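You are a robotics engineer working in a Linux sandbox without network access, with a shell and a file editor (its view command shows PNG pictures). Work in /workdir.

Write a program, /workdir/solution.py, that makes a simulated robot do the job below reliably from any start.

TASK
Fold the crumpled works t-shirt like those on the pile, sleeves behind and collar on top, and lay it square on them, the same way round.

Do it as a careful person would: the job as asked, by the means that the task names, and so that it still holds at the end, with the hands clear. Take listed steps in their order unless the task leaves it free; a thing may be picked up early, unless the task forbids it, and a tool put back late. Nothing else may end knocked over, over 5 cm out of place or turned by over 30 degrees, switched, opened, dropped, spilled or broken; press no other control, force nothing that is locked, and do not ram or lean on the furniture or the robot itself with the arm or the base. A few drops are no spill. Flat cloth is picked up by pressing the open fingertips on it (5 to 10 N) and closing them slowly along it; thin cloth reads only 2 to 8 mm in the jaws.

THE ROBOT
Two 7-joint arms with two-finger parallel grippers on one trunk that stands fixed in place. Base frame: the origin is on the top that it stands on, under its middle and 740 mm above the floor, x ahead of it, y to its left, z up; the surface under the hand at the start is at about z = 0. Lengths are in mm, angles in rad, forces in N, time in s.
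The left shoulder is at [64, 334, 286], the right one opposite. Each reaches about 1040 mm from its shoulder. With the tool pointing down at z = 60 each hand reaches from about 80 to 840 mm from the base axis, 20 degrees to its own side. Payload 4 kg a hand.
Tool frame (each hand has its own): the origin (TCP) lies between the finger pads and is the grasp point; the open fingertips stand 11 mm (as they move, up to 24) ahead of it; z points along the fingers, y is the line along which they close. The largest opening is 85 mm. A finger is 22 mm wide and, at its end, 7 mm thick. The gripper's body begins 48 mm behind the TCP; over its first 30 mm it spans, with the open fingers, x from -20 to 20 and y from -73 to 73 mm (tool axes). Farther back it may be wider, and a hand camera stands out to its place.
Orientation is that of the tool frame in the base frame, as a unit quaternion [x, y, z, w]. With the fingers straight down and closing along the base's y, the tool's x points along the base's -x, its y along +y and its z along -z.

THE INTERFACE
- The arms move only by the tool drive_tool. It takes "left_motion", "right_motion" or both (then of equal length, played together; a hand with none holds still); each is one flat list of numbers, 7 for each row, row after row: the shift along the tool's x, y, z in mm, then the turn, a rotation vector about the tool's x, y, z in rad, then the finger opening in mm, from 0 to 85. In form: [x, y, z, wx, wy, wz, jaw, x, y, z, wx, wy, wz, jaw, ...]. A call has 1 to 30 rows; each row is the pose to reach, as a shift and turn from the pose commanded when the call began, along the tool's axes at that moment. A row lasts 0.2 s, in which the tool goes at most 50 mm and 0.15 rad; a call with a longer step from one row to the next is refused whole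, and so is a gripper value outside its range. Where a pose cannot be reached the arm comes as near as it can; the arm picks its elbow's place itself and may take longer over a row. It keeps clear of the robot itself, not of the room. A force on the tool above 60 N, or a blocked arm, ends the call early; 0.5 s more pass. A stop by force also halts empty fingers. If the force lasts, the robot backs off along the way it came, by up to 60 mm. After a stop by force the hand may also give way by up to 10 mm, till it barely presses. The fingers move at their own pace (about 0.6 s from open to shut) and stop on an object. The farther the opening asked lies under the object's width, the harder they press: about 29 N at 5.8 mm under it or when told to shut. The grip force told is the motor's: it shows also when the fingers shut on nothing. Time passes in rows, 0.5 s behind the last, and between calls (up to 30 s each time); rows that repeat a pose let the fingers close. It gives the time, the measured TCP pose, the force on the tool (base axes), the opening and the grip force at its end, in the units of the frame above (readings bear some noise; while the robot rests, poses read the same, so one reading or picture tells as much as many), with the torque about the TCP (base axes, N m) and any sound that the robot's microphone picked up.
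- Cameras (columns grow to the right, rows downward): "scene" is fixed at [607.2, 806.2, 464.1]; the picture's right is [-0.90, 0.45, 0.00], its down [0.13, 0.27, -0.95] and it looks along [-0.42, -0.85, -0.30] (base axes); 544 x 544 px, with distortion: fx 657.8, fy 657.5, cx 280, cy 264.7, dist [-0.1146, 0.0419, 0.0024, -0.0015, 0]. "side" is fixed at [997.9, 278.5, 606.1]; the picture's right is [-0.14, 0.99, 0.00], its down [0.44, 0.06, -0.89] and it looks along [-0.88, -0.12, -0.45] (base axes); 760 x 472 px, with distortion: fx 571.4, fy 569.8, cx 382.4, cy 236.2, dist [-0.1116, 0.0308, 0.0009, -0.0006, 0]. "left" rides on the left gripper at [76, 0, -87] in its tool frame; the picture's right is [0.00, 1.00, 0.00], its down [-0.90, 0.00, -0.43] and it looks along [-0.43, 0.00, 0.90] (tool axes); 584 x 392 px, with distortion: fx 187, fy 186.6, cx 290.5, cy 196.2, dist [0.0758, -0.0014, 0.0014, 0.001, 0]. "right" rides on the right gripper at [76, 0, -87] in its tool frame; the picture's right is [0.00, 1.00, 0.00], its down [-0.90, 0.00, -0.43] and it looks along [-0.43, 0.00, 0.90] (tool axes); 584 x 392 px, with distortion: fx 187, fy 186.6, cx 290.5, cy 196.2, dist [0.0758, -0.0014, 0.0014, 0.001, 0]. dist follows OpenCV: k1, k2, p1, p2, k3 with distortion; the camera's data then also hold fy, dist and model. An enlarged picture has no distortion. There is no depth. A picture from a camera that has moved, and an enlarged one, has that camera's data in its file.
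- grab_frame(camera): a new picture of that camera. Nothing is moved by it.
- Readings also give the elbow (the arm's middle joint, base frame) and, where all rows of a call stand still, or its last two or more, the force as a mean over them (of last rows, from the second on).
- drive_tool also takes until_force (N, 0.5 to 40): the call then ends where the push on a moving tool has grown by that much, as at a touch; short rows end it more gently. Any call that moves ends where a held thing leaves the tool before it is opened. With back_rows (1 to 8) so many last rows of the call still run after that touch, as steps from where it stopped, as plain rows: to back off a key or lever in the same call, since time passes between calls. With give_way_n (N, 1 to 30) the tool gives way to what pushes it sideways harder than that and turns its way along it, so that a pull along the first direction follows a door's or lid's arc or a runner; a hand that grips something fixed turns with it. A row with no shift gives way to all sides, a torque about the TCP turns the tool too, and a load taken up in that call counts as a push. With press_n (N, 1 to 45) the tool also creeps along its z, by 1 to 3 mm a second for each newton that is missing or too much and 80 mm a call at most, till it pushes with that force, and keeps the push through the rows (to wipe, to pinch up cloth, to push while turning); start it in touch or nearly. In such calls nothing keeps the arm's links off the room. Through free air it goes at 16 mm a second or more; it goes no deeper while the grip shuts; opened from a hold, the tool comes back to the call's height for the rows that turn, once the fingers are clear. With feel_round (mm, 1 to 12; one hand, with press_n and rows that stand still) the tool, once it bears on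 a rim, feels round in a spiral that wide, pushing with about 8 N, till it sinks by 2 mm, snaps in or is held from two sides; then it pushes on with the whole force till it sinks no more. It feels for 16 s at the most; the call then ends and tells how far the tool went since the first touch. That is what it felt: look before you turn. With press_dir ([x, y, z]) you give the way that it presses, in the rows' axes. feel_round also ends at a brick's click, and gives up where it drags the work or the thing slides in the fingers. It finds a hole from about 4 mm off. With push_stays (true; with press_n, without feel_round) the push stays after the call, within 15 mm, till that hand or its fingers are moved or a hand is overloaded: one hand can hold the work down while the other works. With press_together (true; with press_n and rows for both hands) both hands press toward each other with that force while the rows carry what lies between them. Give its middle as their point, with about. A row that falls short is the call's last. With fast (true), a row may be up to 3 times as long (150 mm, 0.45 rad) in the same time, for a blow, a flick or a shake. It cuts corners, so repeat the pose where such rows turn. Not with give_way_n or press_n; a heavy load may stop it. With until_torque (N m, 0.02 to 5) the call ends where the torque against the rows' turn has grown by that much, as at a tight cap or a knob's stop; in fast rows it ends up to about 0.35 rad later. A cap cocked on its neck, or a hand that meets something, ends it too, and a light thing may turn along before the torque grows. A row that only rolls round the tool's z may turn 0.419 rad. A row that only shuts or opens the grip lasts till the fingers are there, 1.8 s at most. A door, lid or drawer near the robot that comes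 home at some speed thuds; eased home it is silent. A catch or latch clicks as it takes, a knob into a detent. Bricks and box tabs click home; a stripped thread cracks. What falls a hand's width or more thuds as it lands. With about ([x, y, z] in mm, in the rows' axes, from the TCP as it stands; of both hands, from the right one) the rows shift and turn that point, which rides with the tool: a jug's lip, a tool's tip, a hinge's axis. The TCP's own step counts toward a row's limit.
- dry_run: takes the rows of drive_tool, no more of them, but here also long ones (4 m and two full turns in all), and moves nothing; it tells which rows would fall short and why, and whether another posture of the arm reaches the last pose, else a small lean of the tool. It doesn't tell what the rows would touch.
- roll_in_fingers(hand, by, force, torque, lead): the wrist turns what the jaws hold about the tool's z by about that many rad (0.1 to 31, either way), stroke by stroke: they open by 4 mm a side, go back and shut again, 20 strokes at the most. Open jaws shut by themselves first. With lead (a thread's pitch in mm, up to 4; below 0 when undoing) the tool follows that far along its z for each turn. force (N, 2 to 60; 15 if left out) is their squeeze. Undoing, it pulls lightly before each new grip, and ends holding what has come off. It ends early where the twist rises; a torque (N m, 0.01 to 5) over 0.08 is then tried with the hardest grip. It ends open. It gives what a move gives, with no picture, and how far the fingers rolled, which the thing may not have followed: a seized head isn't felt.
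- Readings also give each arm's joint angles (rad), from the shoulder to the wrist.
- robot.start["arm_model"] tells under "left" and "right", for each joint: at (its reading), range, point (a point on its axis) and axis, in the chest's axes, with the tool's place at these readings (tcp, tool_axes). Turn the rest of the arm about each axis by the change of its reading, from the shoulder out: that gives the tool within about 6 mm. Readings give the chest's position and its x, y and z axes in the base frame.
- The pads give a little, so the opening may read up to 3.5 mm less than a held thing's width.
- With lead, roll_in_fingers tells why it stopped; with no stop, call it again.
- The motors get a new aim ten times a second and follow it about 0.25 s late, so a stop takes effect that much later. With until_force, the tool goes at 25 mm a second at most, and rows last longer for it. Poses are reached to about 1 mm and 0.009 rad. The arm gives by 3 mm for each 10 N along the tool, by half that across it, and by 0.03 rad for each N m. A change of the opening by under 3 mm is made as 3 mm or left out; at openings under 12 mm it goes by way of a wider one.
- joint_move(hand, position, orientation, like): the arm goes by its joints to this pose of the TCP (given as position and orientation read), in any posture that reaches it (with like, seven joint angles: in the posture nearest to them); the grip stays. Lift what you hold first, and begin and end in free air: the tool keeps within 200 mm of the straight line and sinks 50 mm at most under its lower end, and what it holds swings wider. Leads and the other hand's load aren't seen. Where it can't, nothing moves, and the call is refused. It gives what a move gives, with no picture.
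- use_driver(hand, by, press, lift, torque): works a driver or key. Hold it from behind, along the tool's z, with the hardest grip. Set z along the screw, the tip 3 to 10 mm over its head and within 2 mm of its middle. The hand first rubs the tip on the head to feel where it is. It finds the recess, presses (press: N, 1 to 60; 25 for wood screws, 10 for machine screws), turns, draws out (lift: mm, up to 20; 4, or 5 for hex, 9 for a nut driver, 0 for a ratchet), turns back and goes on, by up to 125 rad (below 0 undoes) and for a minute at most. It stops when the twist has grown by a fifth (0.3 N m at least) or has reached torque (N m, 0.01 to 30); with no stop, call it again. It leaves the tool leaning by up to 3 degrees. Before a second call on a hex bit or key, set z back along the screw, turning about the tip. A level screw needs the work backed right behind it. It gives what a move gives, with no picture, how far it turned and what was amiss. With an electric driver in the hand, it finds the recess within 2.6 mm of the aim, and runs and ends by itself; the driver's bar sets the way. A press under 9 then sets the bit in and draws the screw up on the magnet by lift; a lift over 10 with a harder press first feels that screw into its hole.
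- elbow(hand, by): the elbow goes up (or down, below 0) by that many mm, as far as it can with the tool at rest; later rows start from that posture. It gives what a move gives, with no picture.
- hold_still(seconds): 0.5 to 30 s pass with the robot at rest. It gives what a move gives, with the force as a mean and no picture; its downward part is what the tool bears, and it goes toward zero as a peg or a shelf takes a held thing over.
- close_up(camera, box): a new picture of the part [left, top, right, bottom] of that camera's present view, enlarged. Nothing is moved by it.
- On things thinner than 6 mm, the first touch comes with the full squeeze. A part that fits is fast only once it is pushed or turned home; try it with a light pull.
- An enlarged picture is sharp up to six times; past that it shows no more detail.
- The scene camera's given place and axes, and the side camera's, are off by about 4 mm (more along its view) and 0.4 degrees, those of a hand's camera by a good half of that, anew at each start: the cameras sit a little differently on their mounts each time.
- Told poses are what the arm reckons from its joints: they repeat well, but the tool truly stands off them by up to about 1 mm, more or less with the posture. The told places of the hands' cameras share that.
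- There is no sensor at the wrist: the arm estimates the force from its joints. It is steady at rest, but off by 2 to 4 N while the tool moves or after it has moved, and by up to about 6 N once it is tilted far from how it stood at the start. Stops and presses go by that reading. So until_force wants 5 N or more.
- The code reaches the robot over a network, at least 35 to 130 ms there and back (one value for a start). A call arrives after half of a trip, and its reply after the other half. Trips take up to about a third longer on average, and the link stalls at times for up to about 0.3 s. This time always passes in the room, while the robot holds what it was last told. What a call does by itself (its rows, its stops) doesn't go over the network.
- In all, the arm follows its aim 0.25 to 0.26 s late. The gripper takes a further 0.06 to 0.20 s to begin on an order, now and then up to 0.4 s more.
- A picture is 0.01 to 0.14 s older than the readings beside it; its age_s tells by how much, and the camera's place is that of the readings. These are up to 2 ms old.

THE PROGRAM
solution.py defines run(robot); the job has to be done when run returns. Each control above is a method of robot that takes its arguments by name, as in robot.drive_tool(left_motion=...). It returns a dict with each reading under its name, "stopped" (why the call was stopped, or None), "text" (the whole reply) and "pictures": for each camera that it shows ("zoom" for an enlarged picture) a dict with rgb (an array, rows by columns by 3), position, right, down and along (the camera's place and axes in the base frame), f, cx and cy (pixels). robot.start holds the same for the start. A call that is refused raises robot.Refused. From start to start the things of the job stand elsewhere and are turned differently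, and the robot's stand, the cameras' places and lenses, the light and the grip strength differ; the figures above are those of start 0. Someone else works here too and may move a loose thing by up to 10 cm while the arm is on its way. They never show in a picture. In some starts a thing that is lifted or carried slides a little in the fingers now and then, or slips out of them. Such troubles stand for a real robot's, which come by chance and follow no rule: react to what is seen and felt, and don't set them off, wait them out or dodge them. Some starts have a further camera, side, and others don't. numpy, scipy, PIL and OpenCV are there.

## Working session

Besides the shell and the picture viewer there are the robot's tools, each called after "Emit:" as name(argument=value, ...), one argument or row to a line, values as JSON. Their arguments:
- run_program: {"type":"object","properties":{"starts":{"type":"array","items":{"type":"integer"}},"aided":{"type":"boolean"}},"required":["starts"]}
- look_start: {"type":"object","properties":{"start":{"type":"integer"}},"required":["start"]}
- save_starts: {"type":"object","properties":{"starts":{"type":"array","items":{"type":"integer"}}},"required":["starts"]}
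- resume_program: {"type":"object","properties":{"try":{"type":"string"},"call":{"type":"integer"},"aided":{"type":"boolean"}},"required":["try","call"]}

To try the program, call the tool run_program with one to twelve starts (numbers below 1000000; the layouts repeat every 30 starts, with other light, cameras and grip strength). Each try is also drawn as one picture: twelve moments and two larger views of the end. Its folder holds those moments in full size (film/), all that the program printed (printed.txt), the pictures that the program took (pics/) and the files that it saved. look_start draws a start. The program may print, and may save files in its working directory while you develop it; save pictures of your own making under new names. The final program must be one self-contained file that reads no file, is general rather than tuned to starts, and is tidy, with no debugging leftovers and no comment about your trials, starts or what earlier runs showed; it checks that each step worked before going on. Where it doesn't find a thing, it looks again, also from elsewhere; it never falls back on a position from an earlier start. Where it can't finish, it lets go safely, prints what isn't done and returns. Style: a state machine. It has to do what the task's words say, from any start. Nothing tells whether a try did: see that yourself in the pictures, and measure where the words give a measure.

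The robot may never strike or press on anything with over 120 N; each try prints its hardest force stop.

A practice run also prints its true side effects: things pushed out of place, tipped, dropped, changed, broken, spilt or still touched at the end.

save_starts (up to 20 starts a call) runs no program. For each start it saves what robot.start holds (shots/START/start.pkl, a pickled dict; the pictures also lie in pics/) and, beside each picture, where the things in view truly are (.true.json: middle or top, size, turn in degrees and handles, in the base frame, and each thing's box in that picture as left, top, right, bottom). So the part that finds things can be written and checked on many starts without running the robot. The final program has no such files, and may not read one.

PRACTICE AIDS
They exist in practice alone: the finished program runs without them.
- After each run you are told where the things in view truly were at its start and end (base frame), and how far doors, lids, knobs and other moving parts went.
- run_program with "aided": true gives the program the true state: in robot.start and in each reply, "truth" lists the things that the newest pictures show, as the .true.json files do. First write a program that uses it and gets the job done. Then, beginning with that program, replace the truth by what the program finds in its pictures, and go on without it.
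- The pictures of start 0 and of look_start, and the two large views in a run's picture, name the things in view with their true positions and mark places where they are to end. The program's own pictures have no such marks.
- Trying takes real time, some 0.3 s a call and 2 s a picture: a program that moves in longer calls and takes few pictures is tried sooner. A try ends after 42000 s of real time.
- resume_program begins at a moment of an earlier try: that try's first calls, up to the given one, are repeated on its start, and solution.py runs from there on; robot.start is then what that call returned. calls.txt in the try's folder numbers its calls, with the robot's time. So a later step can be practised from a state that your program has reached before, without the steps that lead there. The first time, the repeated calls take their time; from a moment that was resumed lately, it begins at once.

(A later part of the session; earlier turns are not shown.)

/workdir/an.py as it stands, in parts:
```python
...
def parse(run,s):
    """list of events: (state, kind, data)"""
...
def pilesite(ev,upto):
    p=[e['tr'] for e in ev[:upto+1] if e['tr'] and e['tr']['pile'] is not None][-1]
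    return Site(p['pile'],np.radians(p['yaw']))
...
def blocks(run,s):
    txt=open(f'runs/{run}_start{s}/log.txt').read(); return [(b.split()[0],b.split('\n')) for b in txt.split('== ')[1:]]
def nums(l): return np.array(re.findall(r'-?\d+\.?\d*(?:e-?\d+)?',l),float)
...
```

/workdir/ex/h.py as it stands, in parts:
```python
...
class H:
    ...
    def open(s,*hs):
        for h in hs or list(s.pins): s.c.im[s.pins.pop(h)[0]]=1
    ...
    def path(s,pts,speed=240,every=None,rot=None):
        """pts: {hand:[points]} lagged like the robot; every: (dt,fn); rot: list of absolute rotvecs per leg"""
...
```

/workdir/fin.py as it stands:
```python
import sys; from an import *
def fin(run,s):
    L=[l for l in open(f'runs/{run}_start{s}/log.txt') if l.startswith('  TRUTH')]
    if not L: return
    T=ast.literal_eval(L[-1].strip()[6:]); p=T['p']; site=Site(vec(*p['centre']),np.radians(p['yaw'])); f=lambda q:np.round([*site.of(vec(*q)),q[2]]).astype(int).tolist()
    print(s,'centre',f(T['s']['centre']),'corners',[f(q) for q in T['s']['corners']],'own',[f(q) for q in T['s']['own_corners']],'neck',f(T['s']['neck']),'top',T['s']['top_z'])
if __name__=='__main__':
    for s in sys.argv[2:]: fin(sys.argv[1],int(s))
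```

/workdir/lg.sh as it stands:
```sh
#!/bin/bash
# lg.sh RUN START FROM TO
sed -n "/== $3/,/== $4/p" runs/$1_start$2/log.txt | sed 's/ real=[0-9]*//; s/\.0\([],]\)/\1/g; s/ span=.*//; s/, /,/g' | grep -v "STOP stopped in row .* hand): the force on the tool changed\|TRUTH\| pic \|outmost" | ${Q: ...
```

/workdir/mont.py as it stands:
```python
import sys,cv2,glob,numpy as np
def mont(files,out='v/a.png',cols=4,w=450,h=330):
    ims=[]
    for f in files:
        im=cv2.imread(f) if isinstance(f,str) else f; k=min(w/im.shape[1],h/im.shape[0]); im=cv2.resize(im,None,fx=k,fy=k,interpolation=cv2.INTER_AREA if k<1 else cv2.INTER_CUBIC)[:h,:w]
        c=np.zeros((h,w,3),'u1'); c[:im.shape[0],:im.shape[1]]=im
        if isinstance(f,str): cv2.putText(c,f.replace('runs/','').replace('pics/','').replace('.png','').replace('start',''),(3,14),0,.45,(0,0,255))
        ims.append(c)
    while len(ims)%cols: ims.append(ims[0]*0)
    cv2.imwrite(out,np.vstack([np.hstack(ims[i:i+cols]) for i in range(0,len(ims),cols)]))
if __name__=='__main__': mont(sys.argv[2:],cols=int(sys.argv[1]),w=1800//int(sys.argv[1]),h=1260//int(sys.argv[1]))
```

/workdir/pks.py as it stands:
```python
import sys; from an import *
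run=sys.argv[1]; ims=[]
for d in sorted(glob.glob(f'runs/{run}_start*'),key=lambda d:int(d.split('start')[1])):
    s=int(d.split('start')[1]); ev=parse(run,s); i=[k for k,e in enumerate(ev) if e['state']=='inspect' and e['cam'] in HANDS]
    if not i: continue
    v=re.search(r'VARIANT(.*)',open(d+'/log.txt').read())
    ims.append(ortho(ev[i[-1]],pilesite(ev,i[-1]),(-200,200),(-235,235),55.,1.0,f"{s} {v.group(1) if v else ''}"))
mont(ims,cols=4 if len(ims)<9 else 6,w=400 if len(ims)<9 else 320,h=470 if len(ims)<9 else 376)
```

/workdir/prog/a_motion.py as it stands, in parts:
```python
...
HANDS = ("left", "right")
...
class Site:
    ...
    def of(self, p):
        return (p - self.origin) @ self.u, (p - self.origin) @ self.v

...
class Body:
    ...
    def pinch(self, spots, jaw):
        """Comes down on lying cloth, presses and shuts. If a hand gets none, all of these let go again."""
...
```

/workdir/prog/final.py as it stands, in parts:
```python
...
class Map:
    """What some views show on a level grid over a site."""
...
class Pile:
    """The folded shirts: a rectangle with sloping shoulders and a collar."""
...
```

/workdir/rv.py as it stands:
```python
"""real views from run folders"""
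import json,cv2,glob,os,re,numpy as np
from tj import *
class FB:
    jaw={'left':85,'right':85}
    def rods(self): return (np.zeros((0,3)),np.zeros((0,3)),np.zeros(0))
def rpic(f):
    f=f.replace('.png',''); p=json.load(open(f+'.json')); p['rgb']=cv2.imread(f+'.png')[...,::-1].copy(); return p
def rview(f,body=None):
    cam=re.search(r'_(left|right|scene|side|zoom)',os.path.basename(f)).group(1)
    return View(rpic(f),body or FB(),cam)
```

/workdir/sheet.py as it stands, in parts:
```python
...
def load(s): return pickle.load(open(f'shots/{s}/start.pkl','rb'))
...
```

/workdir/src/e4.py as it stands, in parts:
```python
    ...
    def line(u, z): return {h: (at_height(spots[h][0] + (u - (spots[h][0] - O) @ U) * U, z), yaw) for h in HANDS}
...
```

View /workdir/v/a.png

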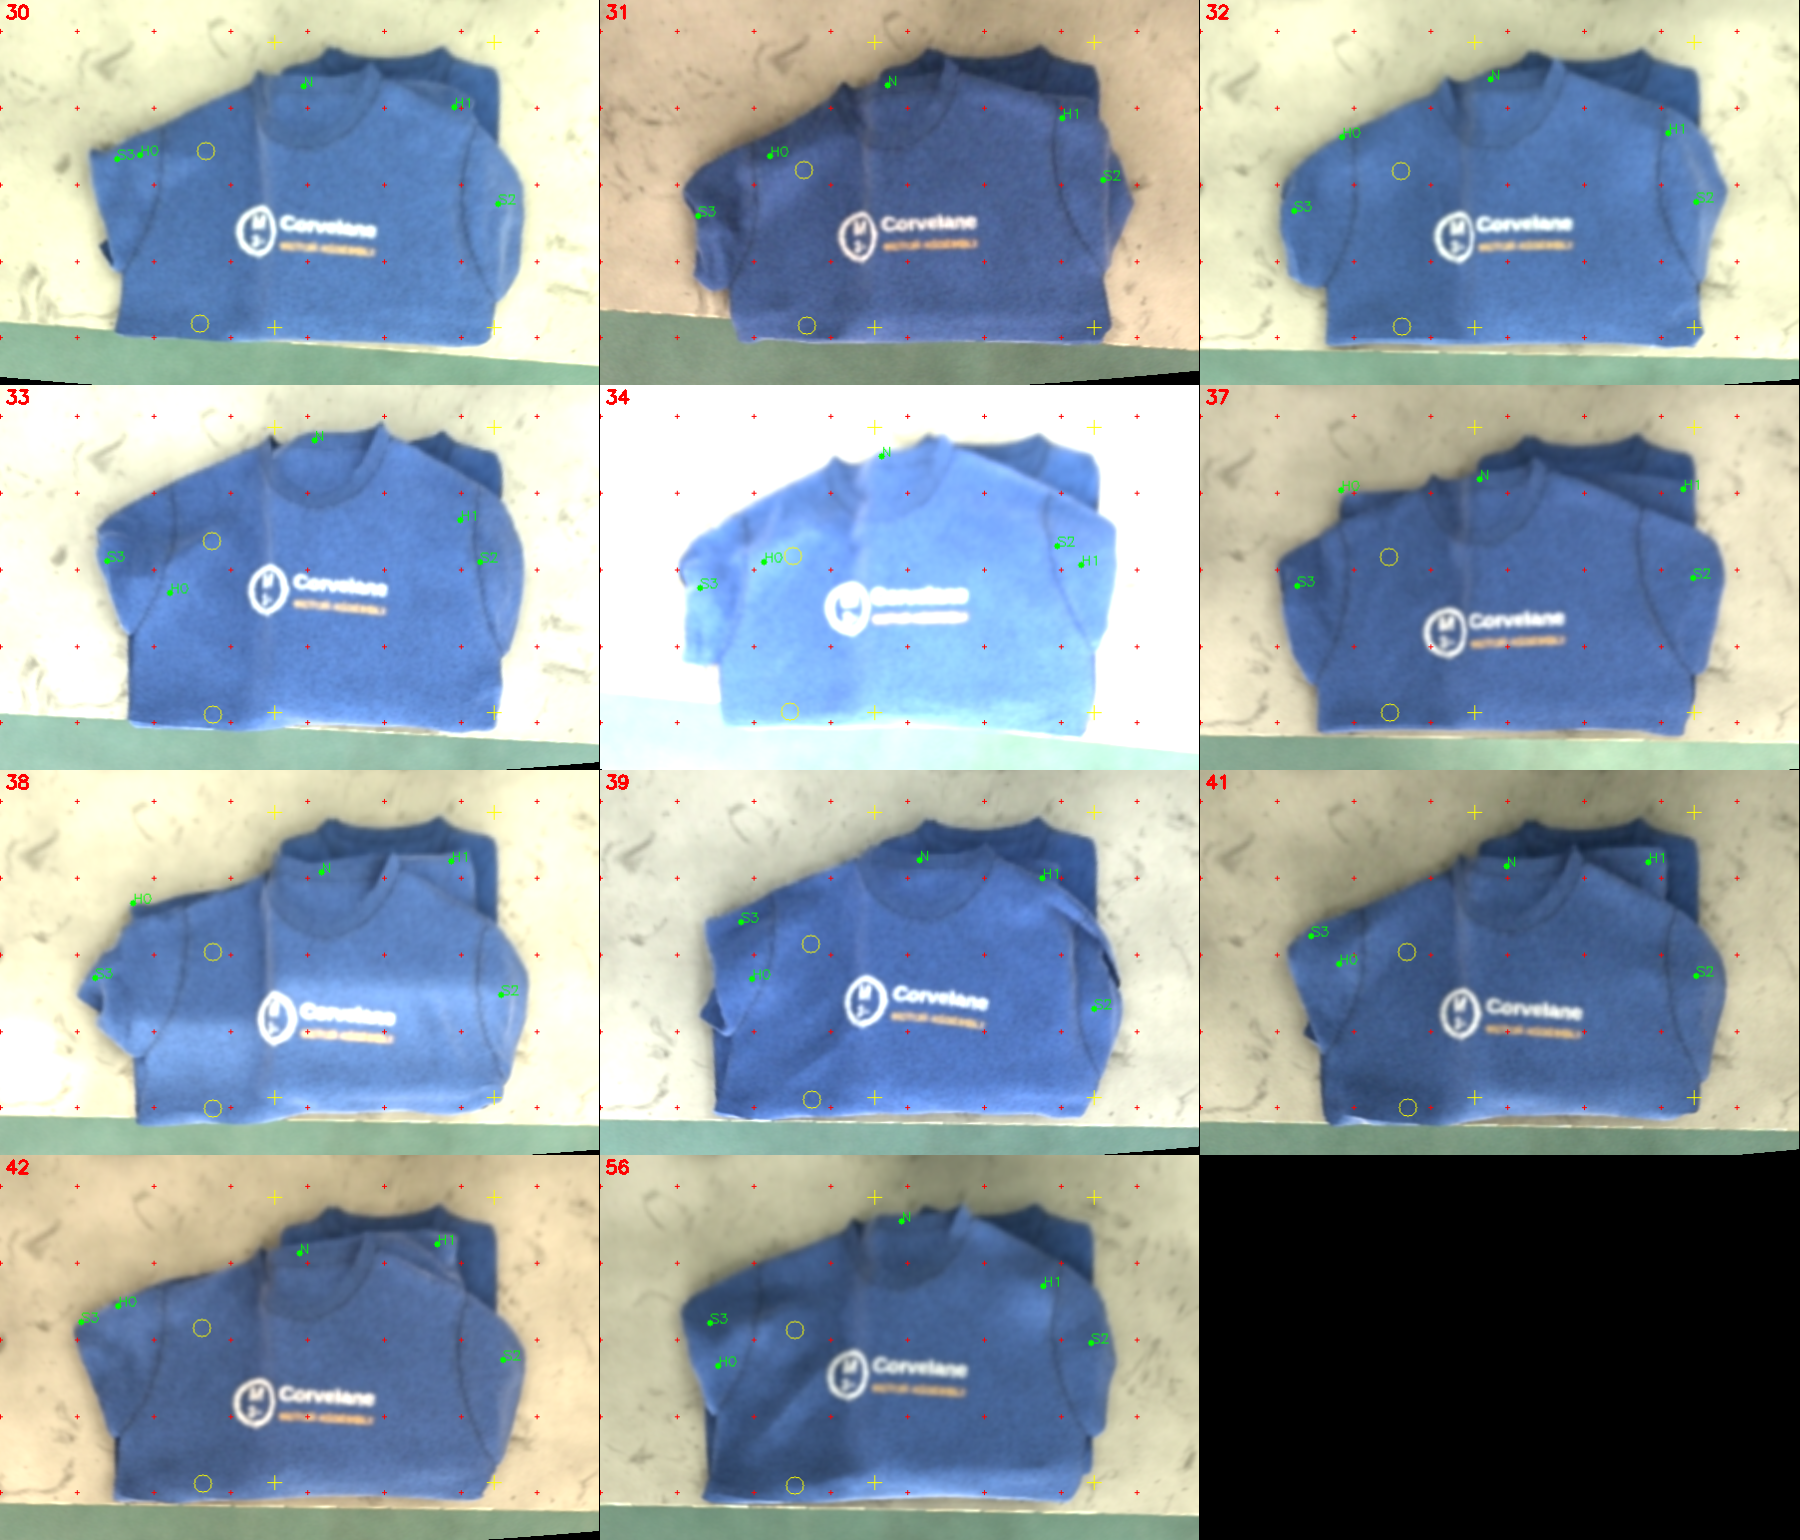

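View /workdir/v/b.png

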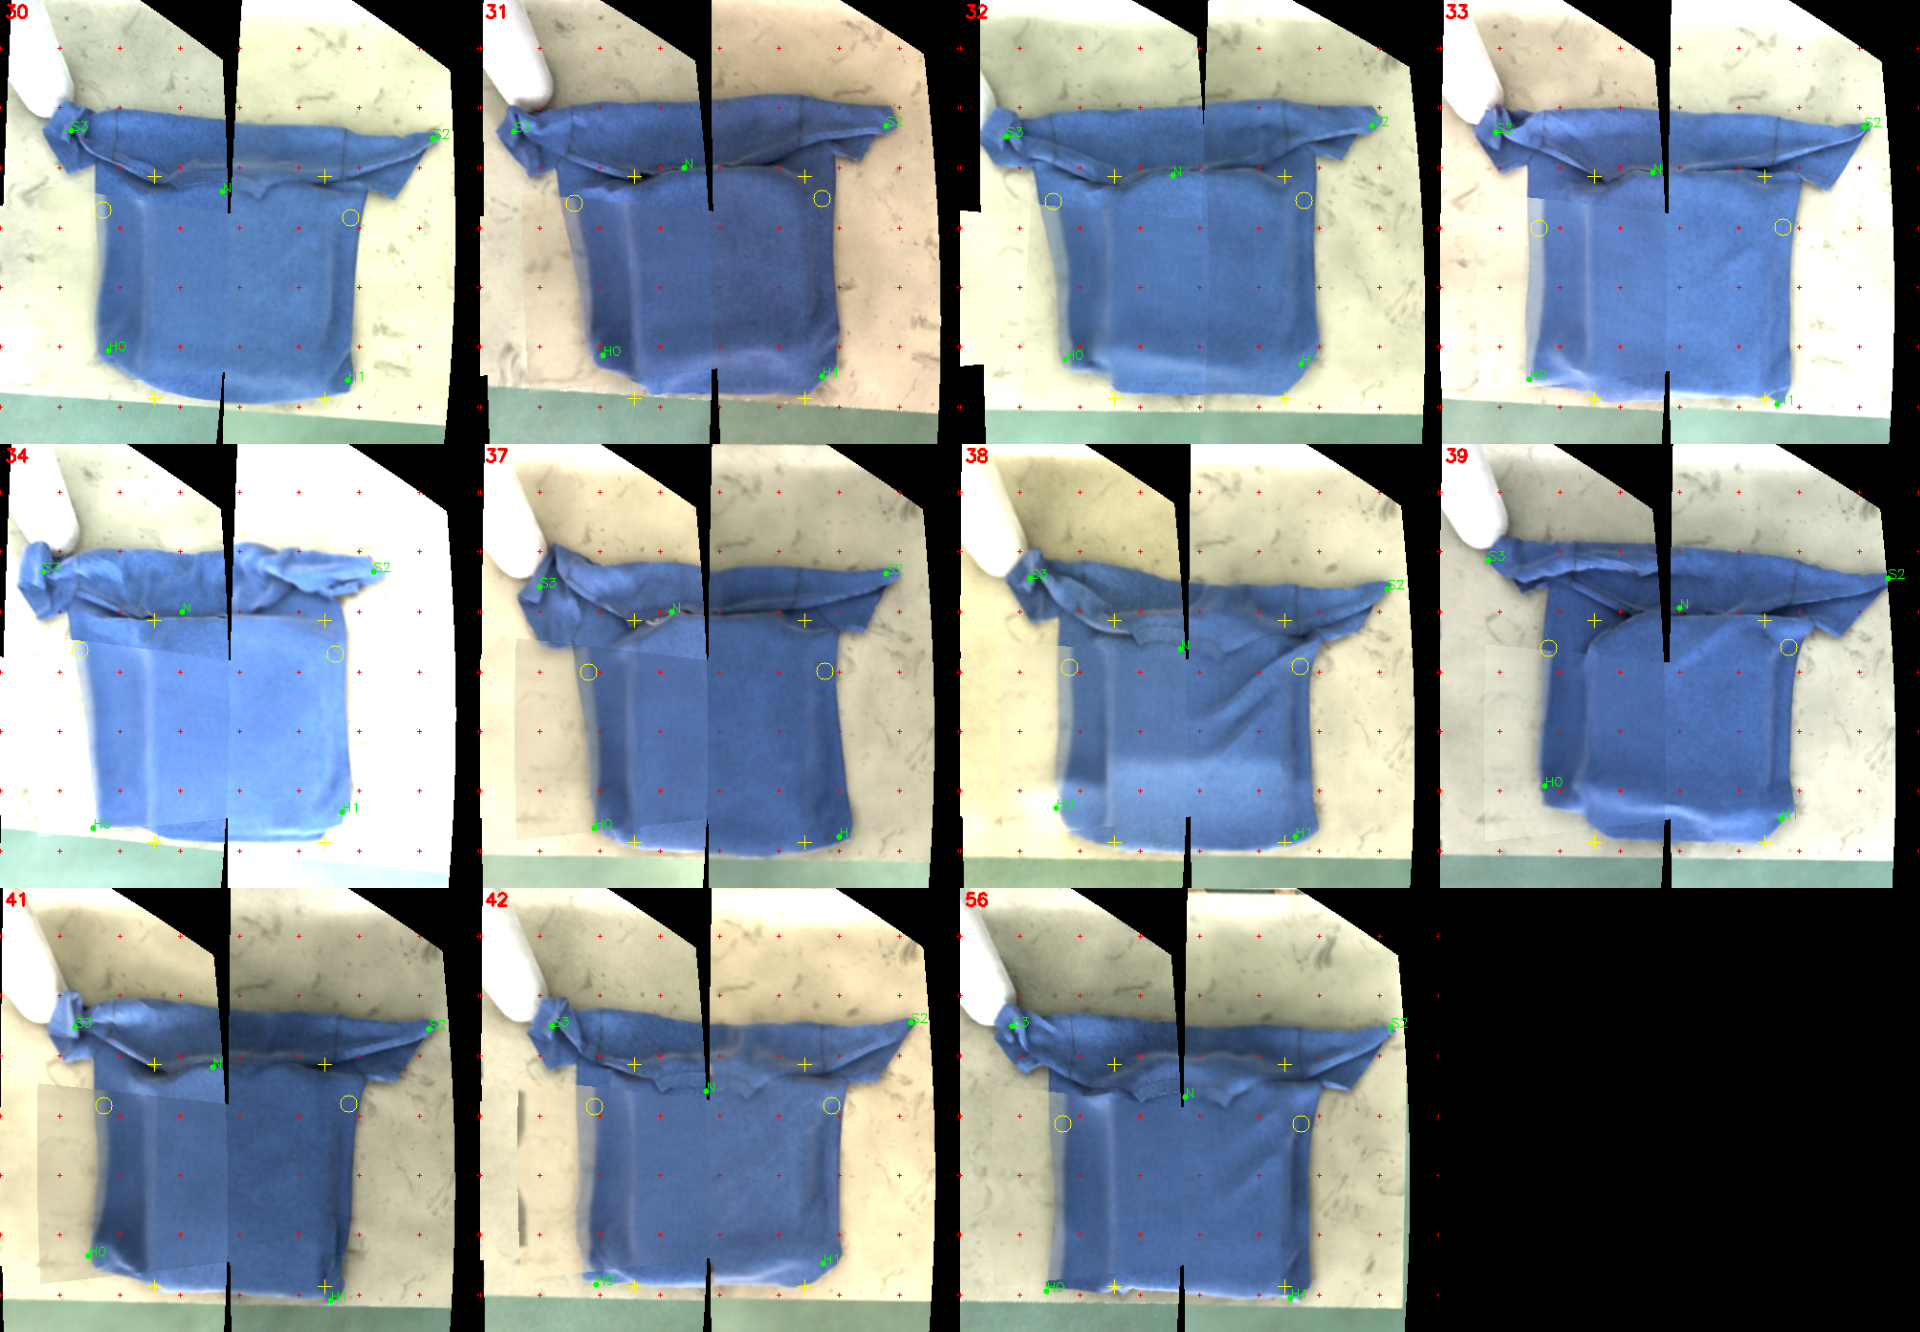

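```bash
cd /workdir; cat ev1.py | head -40; cat > hf2.py <<'E'
import sys,pickle; from an import *
out=[]
for run in sys.argv[1:]:
  for d in sorted(glob.glob(f'runs/{run}_start*'),key=lambda d:int(d.split('start')[1])):
    s=int(d.split('start')[1]); ev=parse(run,s); i=[k for k,e in enumerate(ev) if e['state']=='fold_sides' and e['cam'] in HANDS]
    if not i: continue
    site=pilesite(ev,i[0]); pile=Pile(site); e=ev[i[0]]
    B=[b for n,b in blocks(run,s) if n=='fold_across'][0]; M=nums([l for l in B if l.startswith('  pinch({')][-1]); j=[k for k,x in enumerate(ev[:i[0]]) if x['state']=='fold_across' and x['cam'] in HANDS]
    t=Map([rview(ev[k]['f']) for k in j[-2:]],site,(-400,400),(-280,400),2.,6.)
    h=Map([rview(e['f'])],site,(-500,280),(-260,240),2.,pile.surface)
    out.append(dict(run=run,s=s,t=t,h=h,M=[site.of(M[:3]),site.of(M[7:10])],neck=site.of(e['tr']['neck']),H=[site.of(c) for c in e['tr']['C']],T=[site.of(c) for c in ev[j[-1]]['tr']['C']]))
pickle.dump([{**o,'t':(o['t'].u,o['t'].v,o['t'].cloth,o['t'].rgb.astype('u1')),'h':(o['h'].u,o['h'].v,o['h'].cloth,o['h'].rgb.astype('u1'))} for o in out],open('/tmp/hf.pkl','wb'))
E
python3 hf2.py 011 013; python3 - <<'E'
import pickle,numpy as np,cv2,sys
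sys.path.insert(0,'/workdir')
from mont import mont
D=pickle.load(open('/tmp/hf.pkl','rb')); ims=[]
for o in D:
    u,v,c,rgb=o['h']; nu,nv=o['neck']; fold=np.median([v[:,k][c[:,k]].min() for k in range(u.shape[1]) if abs(u[0,k]+200)<30])
    o['L']=nv-fold
    u,v,c,rgb=o['t']; im=np.clip(rgb*1.7,0,255).astype('u1')[::-1,:,::-1].copy()
    ims.append(cv2.resize(np.hstack([im[20:190,20:140],im[20:190,260:400]]),None,fx=1.8,fy=1.8,interpolation=cv2.INTER_CUBIC))
    for k,(mu,mv) in enumerate(o['M']):
        y=int(((400-(mv+o['L']-350+120))/2-20)*1.8); cv2.line(ims[-1],(k*216+60,y),(k*216+200,y),(0,0,255))
    cv2.putText(ims[-1],f"{o['run']} {o['s']} L{o['L']:.0f}",(5,20),0,.6,(0,0,255),2)
mont(ims,out='/workdir/v/a.png',cols=4,w=468,h=306)
E
```

```text
from an import *
class RB(Body):
    def __init__(s,j,T):
        s.arms=j.arms; s.T=T; s.jaw={'left':0,'right':0}
    def rods(s):
        links=[]
        for h in HANDS:
            w=pose(s.T[h[0]],s.arms[h].outward(s.T[h[0]])); ax,el,_,_=s.arms[h].stance(w); links.append(s.arms[h].links(w[:3],ax,el))
        return (*np.concatenate([*links,Body.MAST],axis=1),np.r_[Arm.RADII,Arm.RADII,Body.MAST_RADII])
def cases(run,starts,state,marker):
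    for s in starts:
        j=mkjob(s%30); ev=parse(run,s); T={}; last={}; st=None
        for l in open(f'runs/{run}_start{s}/log.txt'):
            if l.startswith('== '):
                st=l.split()[1]; head=l; m=re.search(r'pile=Pile\(\[(.*?)\],(.*?),',l)
                if m: pile=Pile(Site(vec(*nums(m.group(1)),0),np.radians(float(m.group(2)))))
            if l.startswith('  refit') and 'Pile(' in l:
                m=re.search(r'Pile\(\[(.*?)\],(.*?),',l); pile=Pile(Site(vec(*nums(m.group(1)),0),np.radians(float(m.group(2)))))
            T.update(tips(l))
            m=re.match(r'\s+#(\d+) pic (\w+)',l)
            if m: last[m.group(2)]=[e for e in ev if e['call']==int(m.group(1))][0]
            if st==state and l.startswith(marker): yield s,j,dict(T),dict(last),pile,head
def plane(view,pile,site,long,top):
    z,v=np.mgrid[top:0:-5,-long:long+1:5]; P=site.at(0*v,v,z); c,seen=view.read(P); ok=pile.off_sight(view.place,P)>15
    return z,v,c,seen,ok
if __name__=='__main__':
    ims=[]
    for s,j,T,last,pile,head in cases('011',(7,8,9,12,13,15,18,0,1,23,2),'examine','  lower_edge'):
        e=last['scene']; site=Site((T['l']+T['r'])/2,bearing(T['l']-T['r'])-PI/2); view=rview(e['f'],RB(j,T))
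        z,v,c,seen,ok=plane(view,pile,site,420,600); im=np.clip(c*1.4,0,255).astype('u1')[...,::-1].copy(); im[~seen]//=3; im[~ok,2]=160
        im=cv2.resize(im,None,fx=2,fy=2); tr=[x['tr'] for x in last.values() if x['tr'] and x['call']>=e['call']]
        for nm,p in zip(['H0','H1','S2','S3'],tr[0]['C'] if tr else []):
            q=(int((site.of(p)[1]+420)/2.5),int((600-p[2])/2.5)); cv2.circle(im,q,2,(0,255,0),-1); cv2.putText(im,f'{nm} {site.of(p)[0]:.0f}',q,0,.35,(0,255,0))
        cv2.putText(im,f"{s}.{e['n']} {length(T['l']-T['r']):.0f}",(3,235),0,.5,(0,0,255),2); ims.append(im)
    mont(ims,cols=5,w=338,h=240)
```

View /workdir/v/a.png

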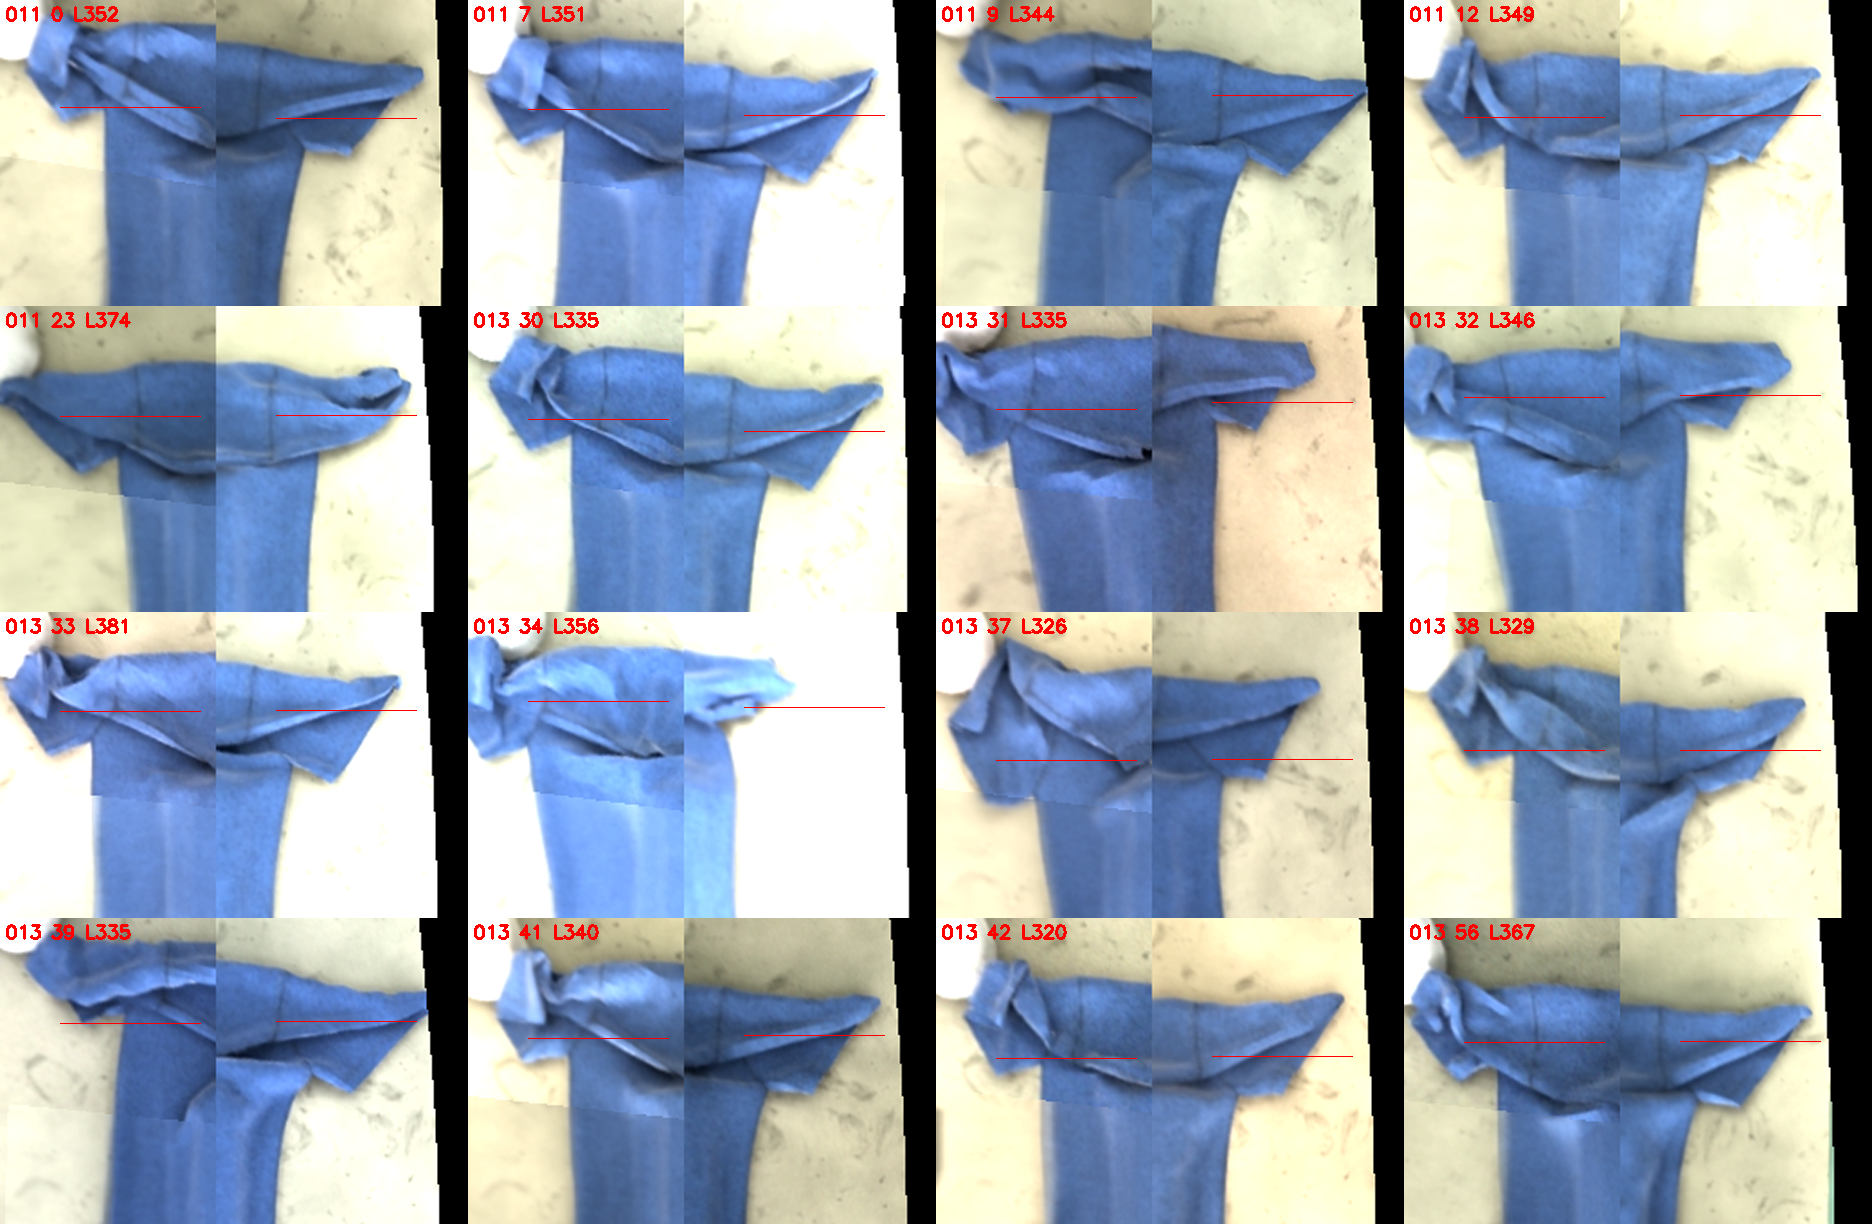

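```bash
cd /workdir; cat > hf3.py <<'E'
import pickle,numpy as np
from scipy import ndimage
np.set_printoptions(precision=0,suppress=True,linewidth=200)
D=pickle.load(open('/tmp/hf.pkl','rb')); R=[]
for o in D:
    u,v,c,rgb=o['h']; nu,nv=o['neck']; fold=np.median([v[:,k][c[:,k]].min() for k in range(u.shape[1]) if abs(u[0,k]+200)<30]); L=nv-fold
    u,v,c,rgb=o['t']; lab,n=ndimage.label(c); c=lab==1+np.argmax(np.bincount(lab.ravel())[1:]); vv=v[:,0]; row=[]
    for side in (-1,1):
        edge=np.where(c,side*u,0).max(1)
        sel=(vv>40)&(vv<110); k=np.polyfit(vv[sel],edge[sel],1); ex=edge-np.median(edge[(vv>70)&(vv<130)])
        notch=vv[(vv>100)&(ex>38)].min()
        # inner edge: first bare run going outward from the middle
        inner=np.array([ (side*u[0])[(side*u[0]>100)&~r].min() if ((side*u[0]>100)&~r).any() else 400 for r in c]); ex2=inner-np.median(inner[(vv>70)&(vv<130)]); pit=vv[(vv>100)&(ex2>45)].min()
        top=np.median([v[:,k][c[:,k]].max() for k in range(u.shape[1]) if abs(side*u[0,k]-170)<40])
        hem=vv[ndimage.minimum_filter1d(edge,9)>162][0]
        row+=[notch,pit,top,hem]
    M=np.mean([m[1] for m in o['M']]); R.append([L+M,*row]); print(o['run'],o['s'],'L',round(L),'L+M',round(L+M),np.array(row))
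R=np.array(R); y=R[:,0]
for nm,x in dict(const=0*y,cuff=(R[:,1]+R[:,5])/2,pit=(R[:,2]+R[:,6])/2,pitR=R[:,6],pitL=R[:,2],top=(R[:,3]+R[:,7])/2,hemmin=np.minimum(R[:,4],R[:,8]),hem=(R[:,4]+R[:,8])/2,pittop=(R[:,2]+R[:,6]+R[:,3]+R[:,7])/4,all3=(R[:,2]+R[:,6]+R[:,3]+R[:,7]+2*np.minimum(R[:,4],R[:,8]))/6).items():
    d=y-x; print(f'{nm:8s} mean {d.mean():.0f} sd {d.std():.1f}',d-d.mean())
E
python3 hf3.py
```

```text
011 0 L 352 L+M 465 [ 230.  240.  332. -150.  190.  196.  306. -184.]
011 7 L 351 L+M 465 [ 202.  218.  314. -176.  160.  178.  286. -172.]
011 9 L 344 L+M 483 [ 238.  242.  318. -154.  168.  186.  300. -144.]
011 12 L 349 L+M 461 [ 188.  202.  298. -178.  184.  188.  284. -180.]
011 23 L 374 L+M 468 [ 178.  194.  296. -198.  208.  210.  296. -174.]
013 30 L 335 L+M 457 [ 202.  218.  312. -154.  158.  174.  280. -174.]
013 31 L 335 L+M 479 [ 198.  212.  324. -140.  226.  234.  326. -156.]
013 32 L 346 L+M 489 [ 210.  212.  310. -142.  226.  232.  322. -150.]
013 33 L 381 L+M 480 [ 204.  218.  314. -170.  174.  192.  298. -192.]
013 34 L 356 L+M 487 [ 200.  212.  320. -158.  262.  262.  310. -154.]
013 37 L 326 L+M 426 [ 150.  158.  292. -184.  178.  180.  284. -194.]
013 38 L 329 L+M 436 [ 196.  206.  296. -186.  164.  166.  254. -184.]
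013 39 L 335 L+M 474 [ 254.  264.  332. -138.  168.  186.  306. -154.]
013 41 L 340 L+M 457 [ 204.  210.  308. -172.  168.  170.  280. -198.]
013 42 L 320 L+M 435 [ 190.  200.  292. -178.  166.  168.  264. -168.]
013 56 L 367 L+M 452 [ 182.  196.  282. -194.  154.  158.  260. -202.]
const    mean 463 sd 18.4 [  1.   1.  19.  -3.   5.  -6.  15.  26.  16.  24. -38. -27.  11.  -6. -28. -11.]
cuff     mean 270 sd 10.9 [-15.  14.  10.   4.   5.   7.  -4.   1.  20. -14.  -9. -14.  -7.   1. -13.  14.]
pit      mean 261 sd 9.1 [-14.   6.   8.   5.   5.   0.  -5.   7.  14. -10.  -4. -11. -12.   7. -10.  14.]
pitR     mean 271 sd 19.7 [ -2.  16.  26.   2. -13.  12. -26. -13.  17. -45. -25.  -1.  17.  17.  -4.  23.]
pitL     mean 251 sd 19.1 [-26.  -4. -10.   8.  23. -12.  16.  27.  11.  25.  17. -21. -41.  -3. -16.   5.]
top      mean 164 sd 11.2 [-18.   1.  10.   6.   8.  -2. -10.  10.  10.   9. -26.  -2.  -8.  -0.  -6.  18.]
hemmin   mean 641 sd 15.7 [  8.   0.  -4.   0.  25.  -9.  -6.  -1.  31.   5. -21. -18. -12.  15. -27.  14.]
hem      mean 634 sd 14.2 [ -2.   5.  -2.   6.  20. -13.  -7.   2.  27.  10. -19. -13. -14.   9. -26.  16.]
pittop   mean 212 sd 9.3 [-16.   4.   9.   5.   7.  -1.  -8.   8.  12.  -1. -15.  -7. -10.   3.  -8.  16.]
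all3     mean 355 sd 10.3 [ -8.   3.   5.   4.  13.  -4.  -7.   5.  18.   1. -17. -10. -11.   7. -14.  15.]
```

```bash
cd /workdir; for s in 30 31; do ./lg.sh 013 $s return_pile finish | grep -v "pic side\|pic scene" | cut -c1-260; done; grep -n "stops = \[(half" prog_011/c_job.py; python3 -c "
import pickle;d=pickle.load(open('shots/0/start.pkl','rb'));print(d['arm_model']['left']['range'])"; cat tj.py; cat t2.py | head -30
```

```text
== return_pile t=207.4
   #104 drive 20  t=212.1 | r [429,238,0] w85.3 F[0,-2,0] q[1.2,0.9,0.2,1.7,0.6,-0,-0.9]
   #105 drive 6  t=213.8 | r [513,326,3] w85.5 F[0,-3,5] q[1,1.1,-0.1,1.2,0.7,0.3,-0.7]
   #106 drive 6  t=215.7 | r [487,300,198] w85.3 F[0,-2,0] q[0.9,0.8,-0.3,1.2,0.5,0.6,-0.6]
   #107 drive 2  t=216.7 | l [565,401,419] w85.3 F[0,2,-2] q[0.2,0.5,0.8,0.8,-0.4,1.9,-0.4]
  refit(View,False) -> Pile([614.22 406.86],44.4,281x363,37)
   #109 drive 17  t=223.7 | l [769,252,81] w85.3 F[-1,2,-1] q[0,1.3,-0.8,0.4,0.8,1.6,0.5]
   #110 elbow 0 {'hand': 'left','by': 44.476798349755995} t=224.6 | l [770,253,82] w85.3 F[-1,2,0] q[0,1.3,-0.8,0.4,0.8,1.6,0.5] elbow [464,336,404.9] ideal [452. 286. 434.]
   #111 drive 2  t=225.5 | l [768,252,40] w85.3 F[0,1,-1] q[-0,1.3,-0.8,0.4,0.8,1.5,0.5]
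   #112 elbow 0 {'hand': 'left','by': 39.12987013649223} t=226.4 | l [769,252,42] w85.3 F[0,1,0] q[-0,1.3,-0.8,0.4,0.8,1.5,0.5] elbow [466.9,344,390.8] ideal [458. 286. 415.]
   #113 drive 1  t=227.1 | l [769,252,39] w85.3 F[-1,1,0] q[-0,1.3,-0.8,0.4,0.8,1.5,0.5]
Set back: the hands did not get there (None)
== finish t=227.1
== return_pile t=213.5
   #106 drive 20  t=218.3 | r [451,228,-4] w85.2 F[1,-1,3] q[1.1,0.9,0.2,1.7,0.5,-0.1,-0.7]
   #107 drive 10  t=221.0 | r [590,396,5] w86.1 F[-4,-8,9] q[0.9,1.4,-0.3,0.5,0.5,0.7,-0.3]
   #108 drive 6  t=223.1 | r [565,370,194] w85.2 F[0,-2,3] q[0.9,1.1,-0.4,0.6,0.5,0.9,-0.3]
   #109 drive 4  t=224.8 | l [608,466,420] w85.2 F[-1,-1,-1] q[-0.1,0.6,0.5,0.6,-0.3,1.9,-0.5]
  refit(View,False) -> Pile([699.36 488.09],50.1,281x359,39)
   #111 drive 17  t=228.8 | l [866,348,108] w85.2 F[-1,0,-1] q[-0.1,1.2,-0.3,0.4,0.3,1.2,0.7]
   #112 drive 3  t=229.7 | l [866,348,108] w85.2 F[-1,-1,0] q[-0.1,1.2,-0.3,0.4,0.3,1.2,0.7]
   #113 drive 3  t=230.5 | l [866,348,108] w85.2 F[-1,-1,0] q[-0.1,1.2,-0.3,0.4,0.3,1.2,0.7]
Set back: the hands did not get there (None)
== finish t=230.5
155:        stops = [(half - 245, Shirt.SLEEVE_DROP + 55, 0), (half - 245, Shirt.SLEEVE_DROP + 5, 0), (half - 5, 250, 0.6), (0, 118, 0.6), (8 - half, 26, 0.6)]
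[[-3.05433, 3.05433], [-2.19911, 2.19911], [-3.05433, 3.05433], [0.03491, 2.53073], [-3.05433, 3.05433], [-2.04204, 2.04204], [-3.05433, 3.05433]]
import sys,runpy,numpy as np,sheet
np.set_printoptions(precision=2,suppress=True,linewidth=200)
G=runpy.run_path('prog/final.py'); globals().update({k:v for k,v in G.items() if not k.startswith('__')})
sys.path.insert(0,'sim'); from mock import PILE
class R:
    Refused=Exception
def mkjob(start,station=True):
    r=R(); r.start=sheet.load(start); j=Job(r); x,y,a=PILE[start%30]; j.home=Pile(Site(vec(x,y,0),np.radians(a+1)),278,360,39)
    j.bench=Bench.__new__(Bench); j.bench.site=Site(vec(x,y,0),np.radians(a)); j.bench.front,j.bench.back=-227,523
    j.pile=j.station=j.choose_station() if station else j.home; return j
from tj import *
import inspect,textwrap
src=open('prog/c_job.py').read(); i=src.index('        def margins(points, way):'); code=textwrap.dedent(src[i:src.index('        spot, way = self.best_spot(margins',i)])
out=[]
for s in range(50):
    if PILE[s%30][2]!=45: continue
    self=j=mkjob(s); scene=View(j.body.robot.start['pictures']['scene'],j.body,'scene'); exec(code)
    spot, way = self.best_spot(margins, np.arange(-0.8, 0.9, 0.1)); out.append(f'{s}: {spot[:2].astype(int)} {bearing(way):.1f} m{min(margins(spot,way)):.0f}#{np.argmin(margins(spot,way))}')
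print(' | '.join(out))
```

```bash
cd /workdir; python3 fin.py 011 0 7 9 12 23; python3 pks.py 011; grep -n "SIDE_HOLDS =\|SLEEVE_DROP =\|LOWER_PART =" prog_011/c_job.py; python3 - <<'E'
from an import *
ims=[]
for s in (30,31,32,33,34,37,38,39,41,42,56):
    ev=parse('013',s); site=pilesite(ev,len(ev)-1); k=[i for i,e in enumerate(ev) if e['state']=='fold_sides']; site=pilesite(ev,k[0])
    print(s,' | '.join(e['cam'][:2]+' '+' '.join(str(np.round([*site.of(q),q[2]]).astype(int).tolist()).replace(' ','') for q in [e['tr']['C'][2],e['tr']['C'][0],e['tr']['neck']]) for e in [ev[i] for i in k[1:]] if e['tr']))
E
```

```text
0 centre [-6, -27, 54] corners [[-134, 174, 38], [-145, -174, 63], [102, -187, 72], [77, 180, 41]] own [[-8, 67, 52], [5, 68, 41], [-50, 10, 40], [64, 60, 47]] neck [-2, 172, 41] top 110.0
7 centre [-18, -19, 52] corners [[-156, 151, 44], [-142, -183, 72], [111, -164, 79], [110, 144, 43]] own [[-17, 108, 45], [22, 112, 40], [-83, 6, 40], [45, 59, 49]] neck [-7, 172, 41] top 98.0
9 centre [-15, -28, 53] corners [[-154, 141, 40], [-140, -182, 59], [116, -187, 77], [116, 137, 50]] own [[-31, 100, 52], [52, 119, 41], [-63, -36, 40], [-1, 79, 57]] neck [5, 153, 41] top 87.0
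12 centre [-8, -16, 52] corners [[-154, 143, 49], [-137, -175, 64], [102, -180, 72], [115, 144, 51]] own [[-33, 116, 41], [12, 121, 41], [-49, 5, 44], [47, 51, 55]] neck [-3, 166, 42] top 81.0
23 centre [-19, -25, 54] corners [[-140, 160, 37], [-135, -192, 64], [115, -168, 55], [106, 181, 44]] own [[-98, 39, 58], [-23, 30, 54], [-62, 48, 43], [28, 59, 47]] neck [-18, 180, 41] top 113.0
11:    LOWER_PART = 300.0        # from the hem to the cross fold
13:    SLEEVE_DROP = 490.0       # how far the far sleeve hangs under the held side fold
30 si [-75,-11,108] [-137,95,486] [-80,141,447] | si [-46,-11,40] [-37,116,41] [-1,149,41]
31 si [-68,5,114] [-94,80,517] [-83,144,458] | si [-41,17,40] [-70,99,53] [-14,151,41]
32 si [-67,-5,112] [-117,92,491] [-50,138,452] | si [-66,7,40] [-64,114,41] [-13,159,41]
33 si [-84,23,103] [-98,45,488] [-104,139,417] | si [-66,18,40] [-41,53,60] [3,185,44]
34 si [-106,13,111] [-111,47,527] [-109,109,435] | si [-56,24,40] [-83,65,45] [7,132,41]
37 si [-89,-10,115] [-122,99,487] [-96,125,455] | si [-45,3,40] [-58,123,43] [-15,139,41]
38 si [-73,-36,99] [-117,78,455] [-97,131,421] | si [-44,-25,40] [-16,97,41] [19,143,45]
39 si [-42,-34,108] [-91,36,435] [-140,115,430] | si [-50,-39,40] [8,49,61] [4,117,41]
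41 si [-66,-26,103] [-131,53,456] [-128,103,434] | si [-45,-13,40] [-23,103,42] [2,146,41]
42 si [-72,-50,109] [-123,105,472] [-76,127,438] | si [-57,-46,40] [-29,122,46] [11,137,46]
56 si [-88,-13,101] [-121,69,470] [-123,97,407] | si [-64,-3,40] [-22,70,52] [13,143,41]
```

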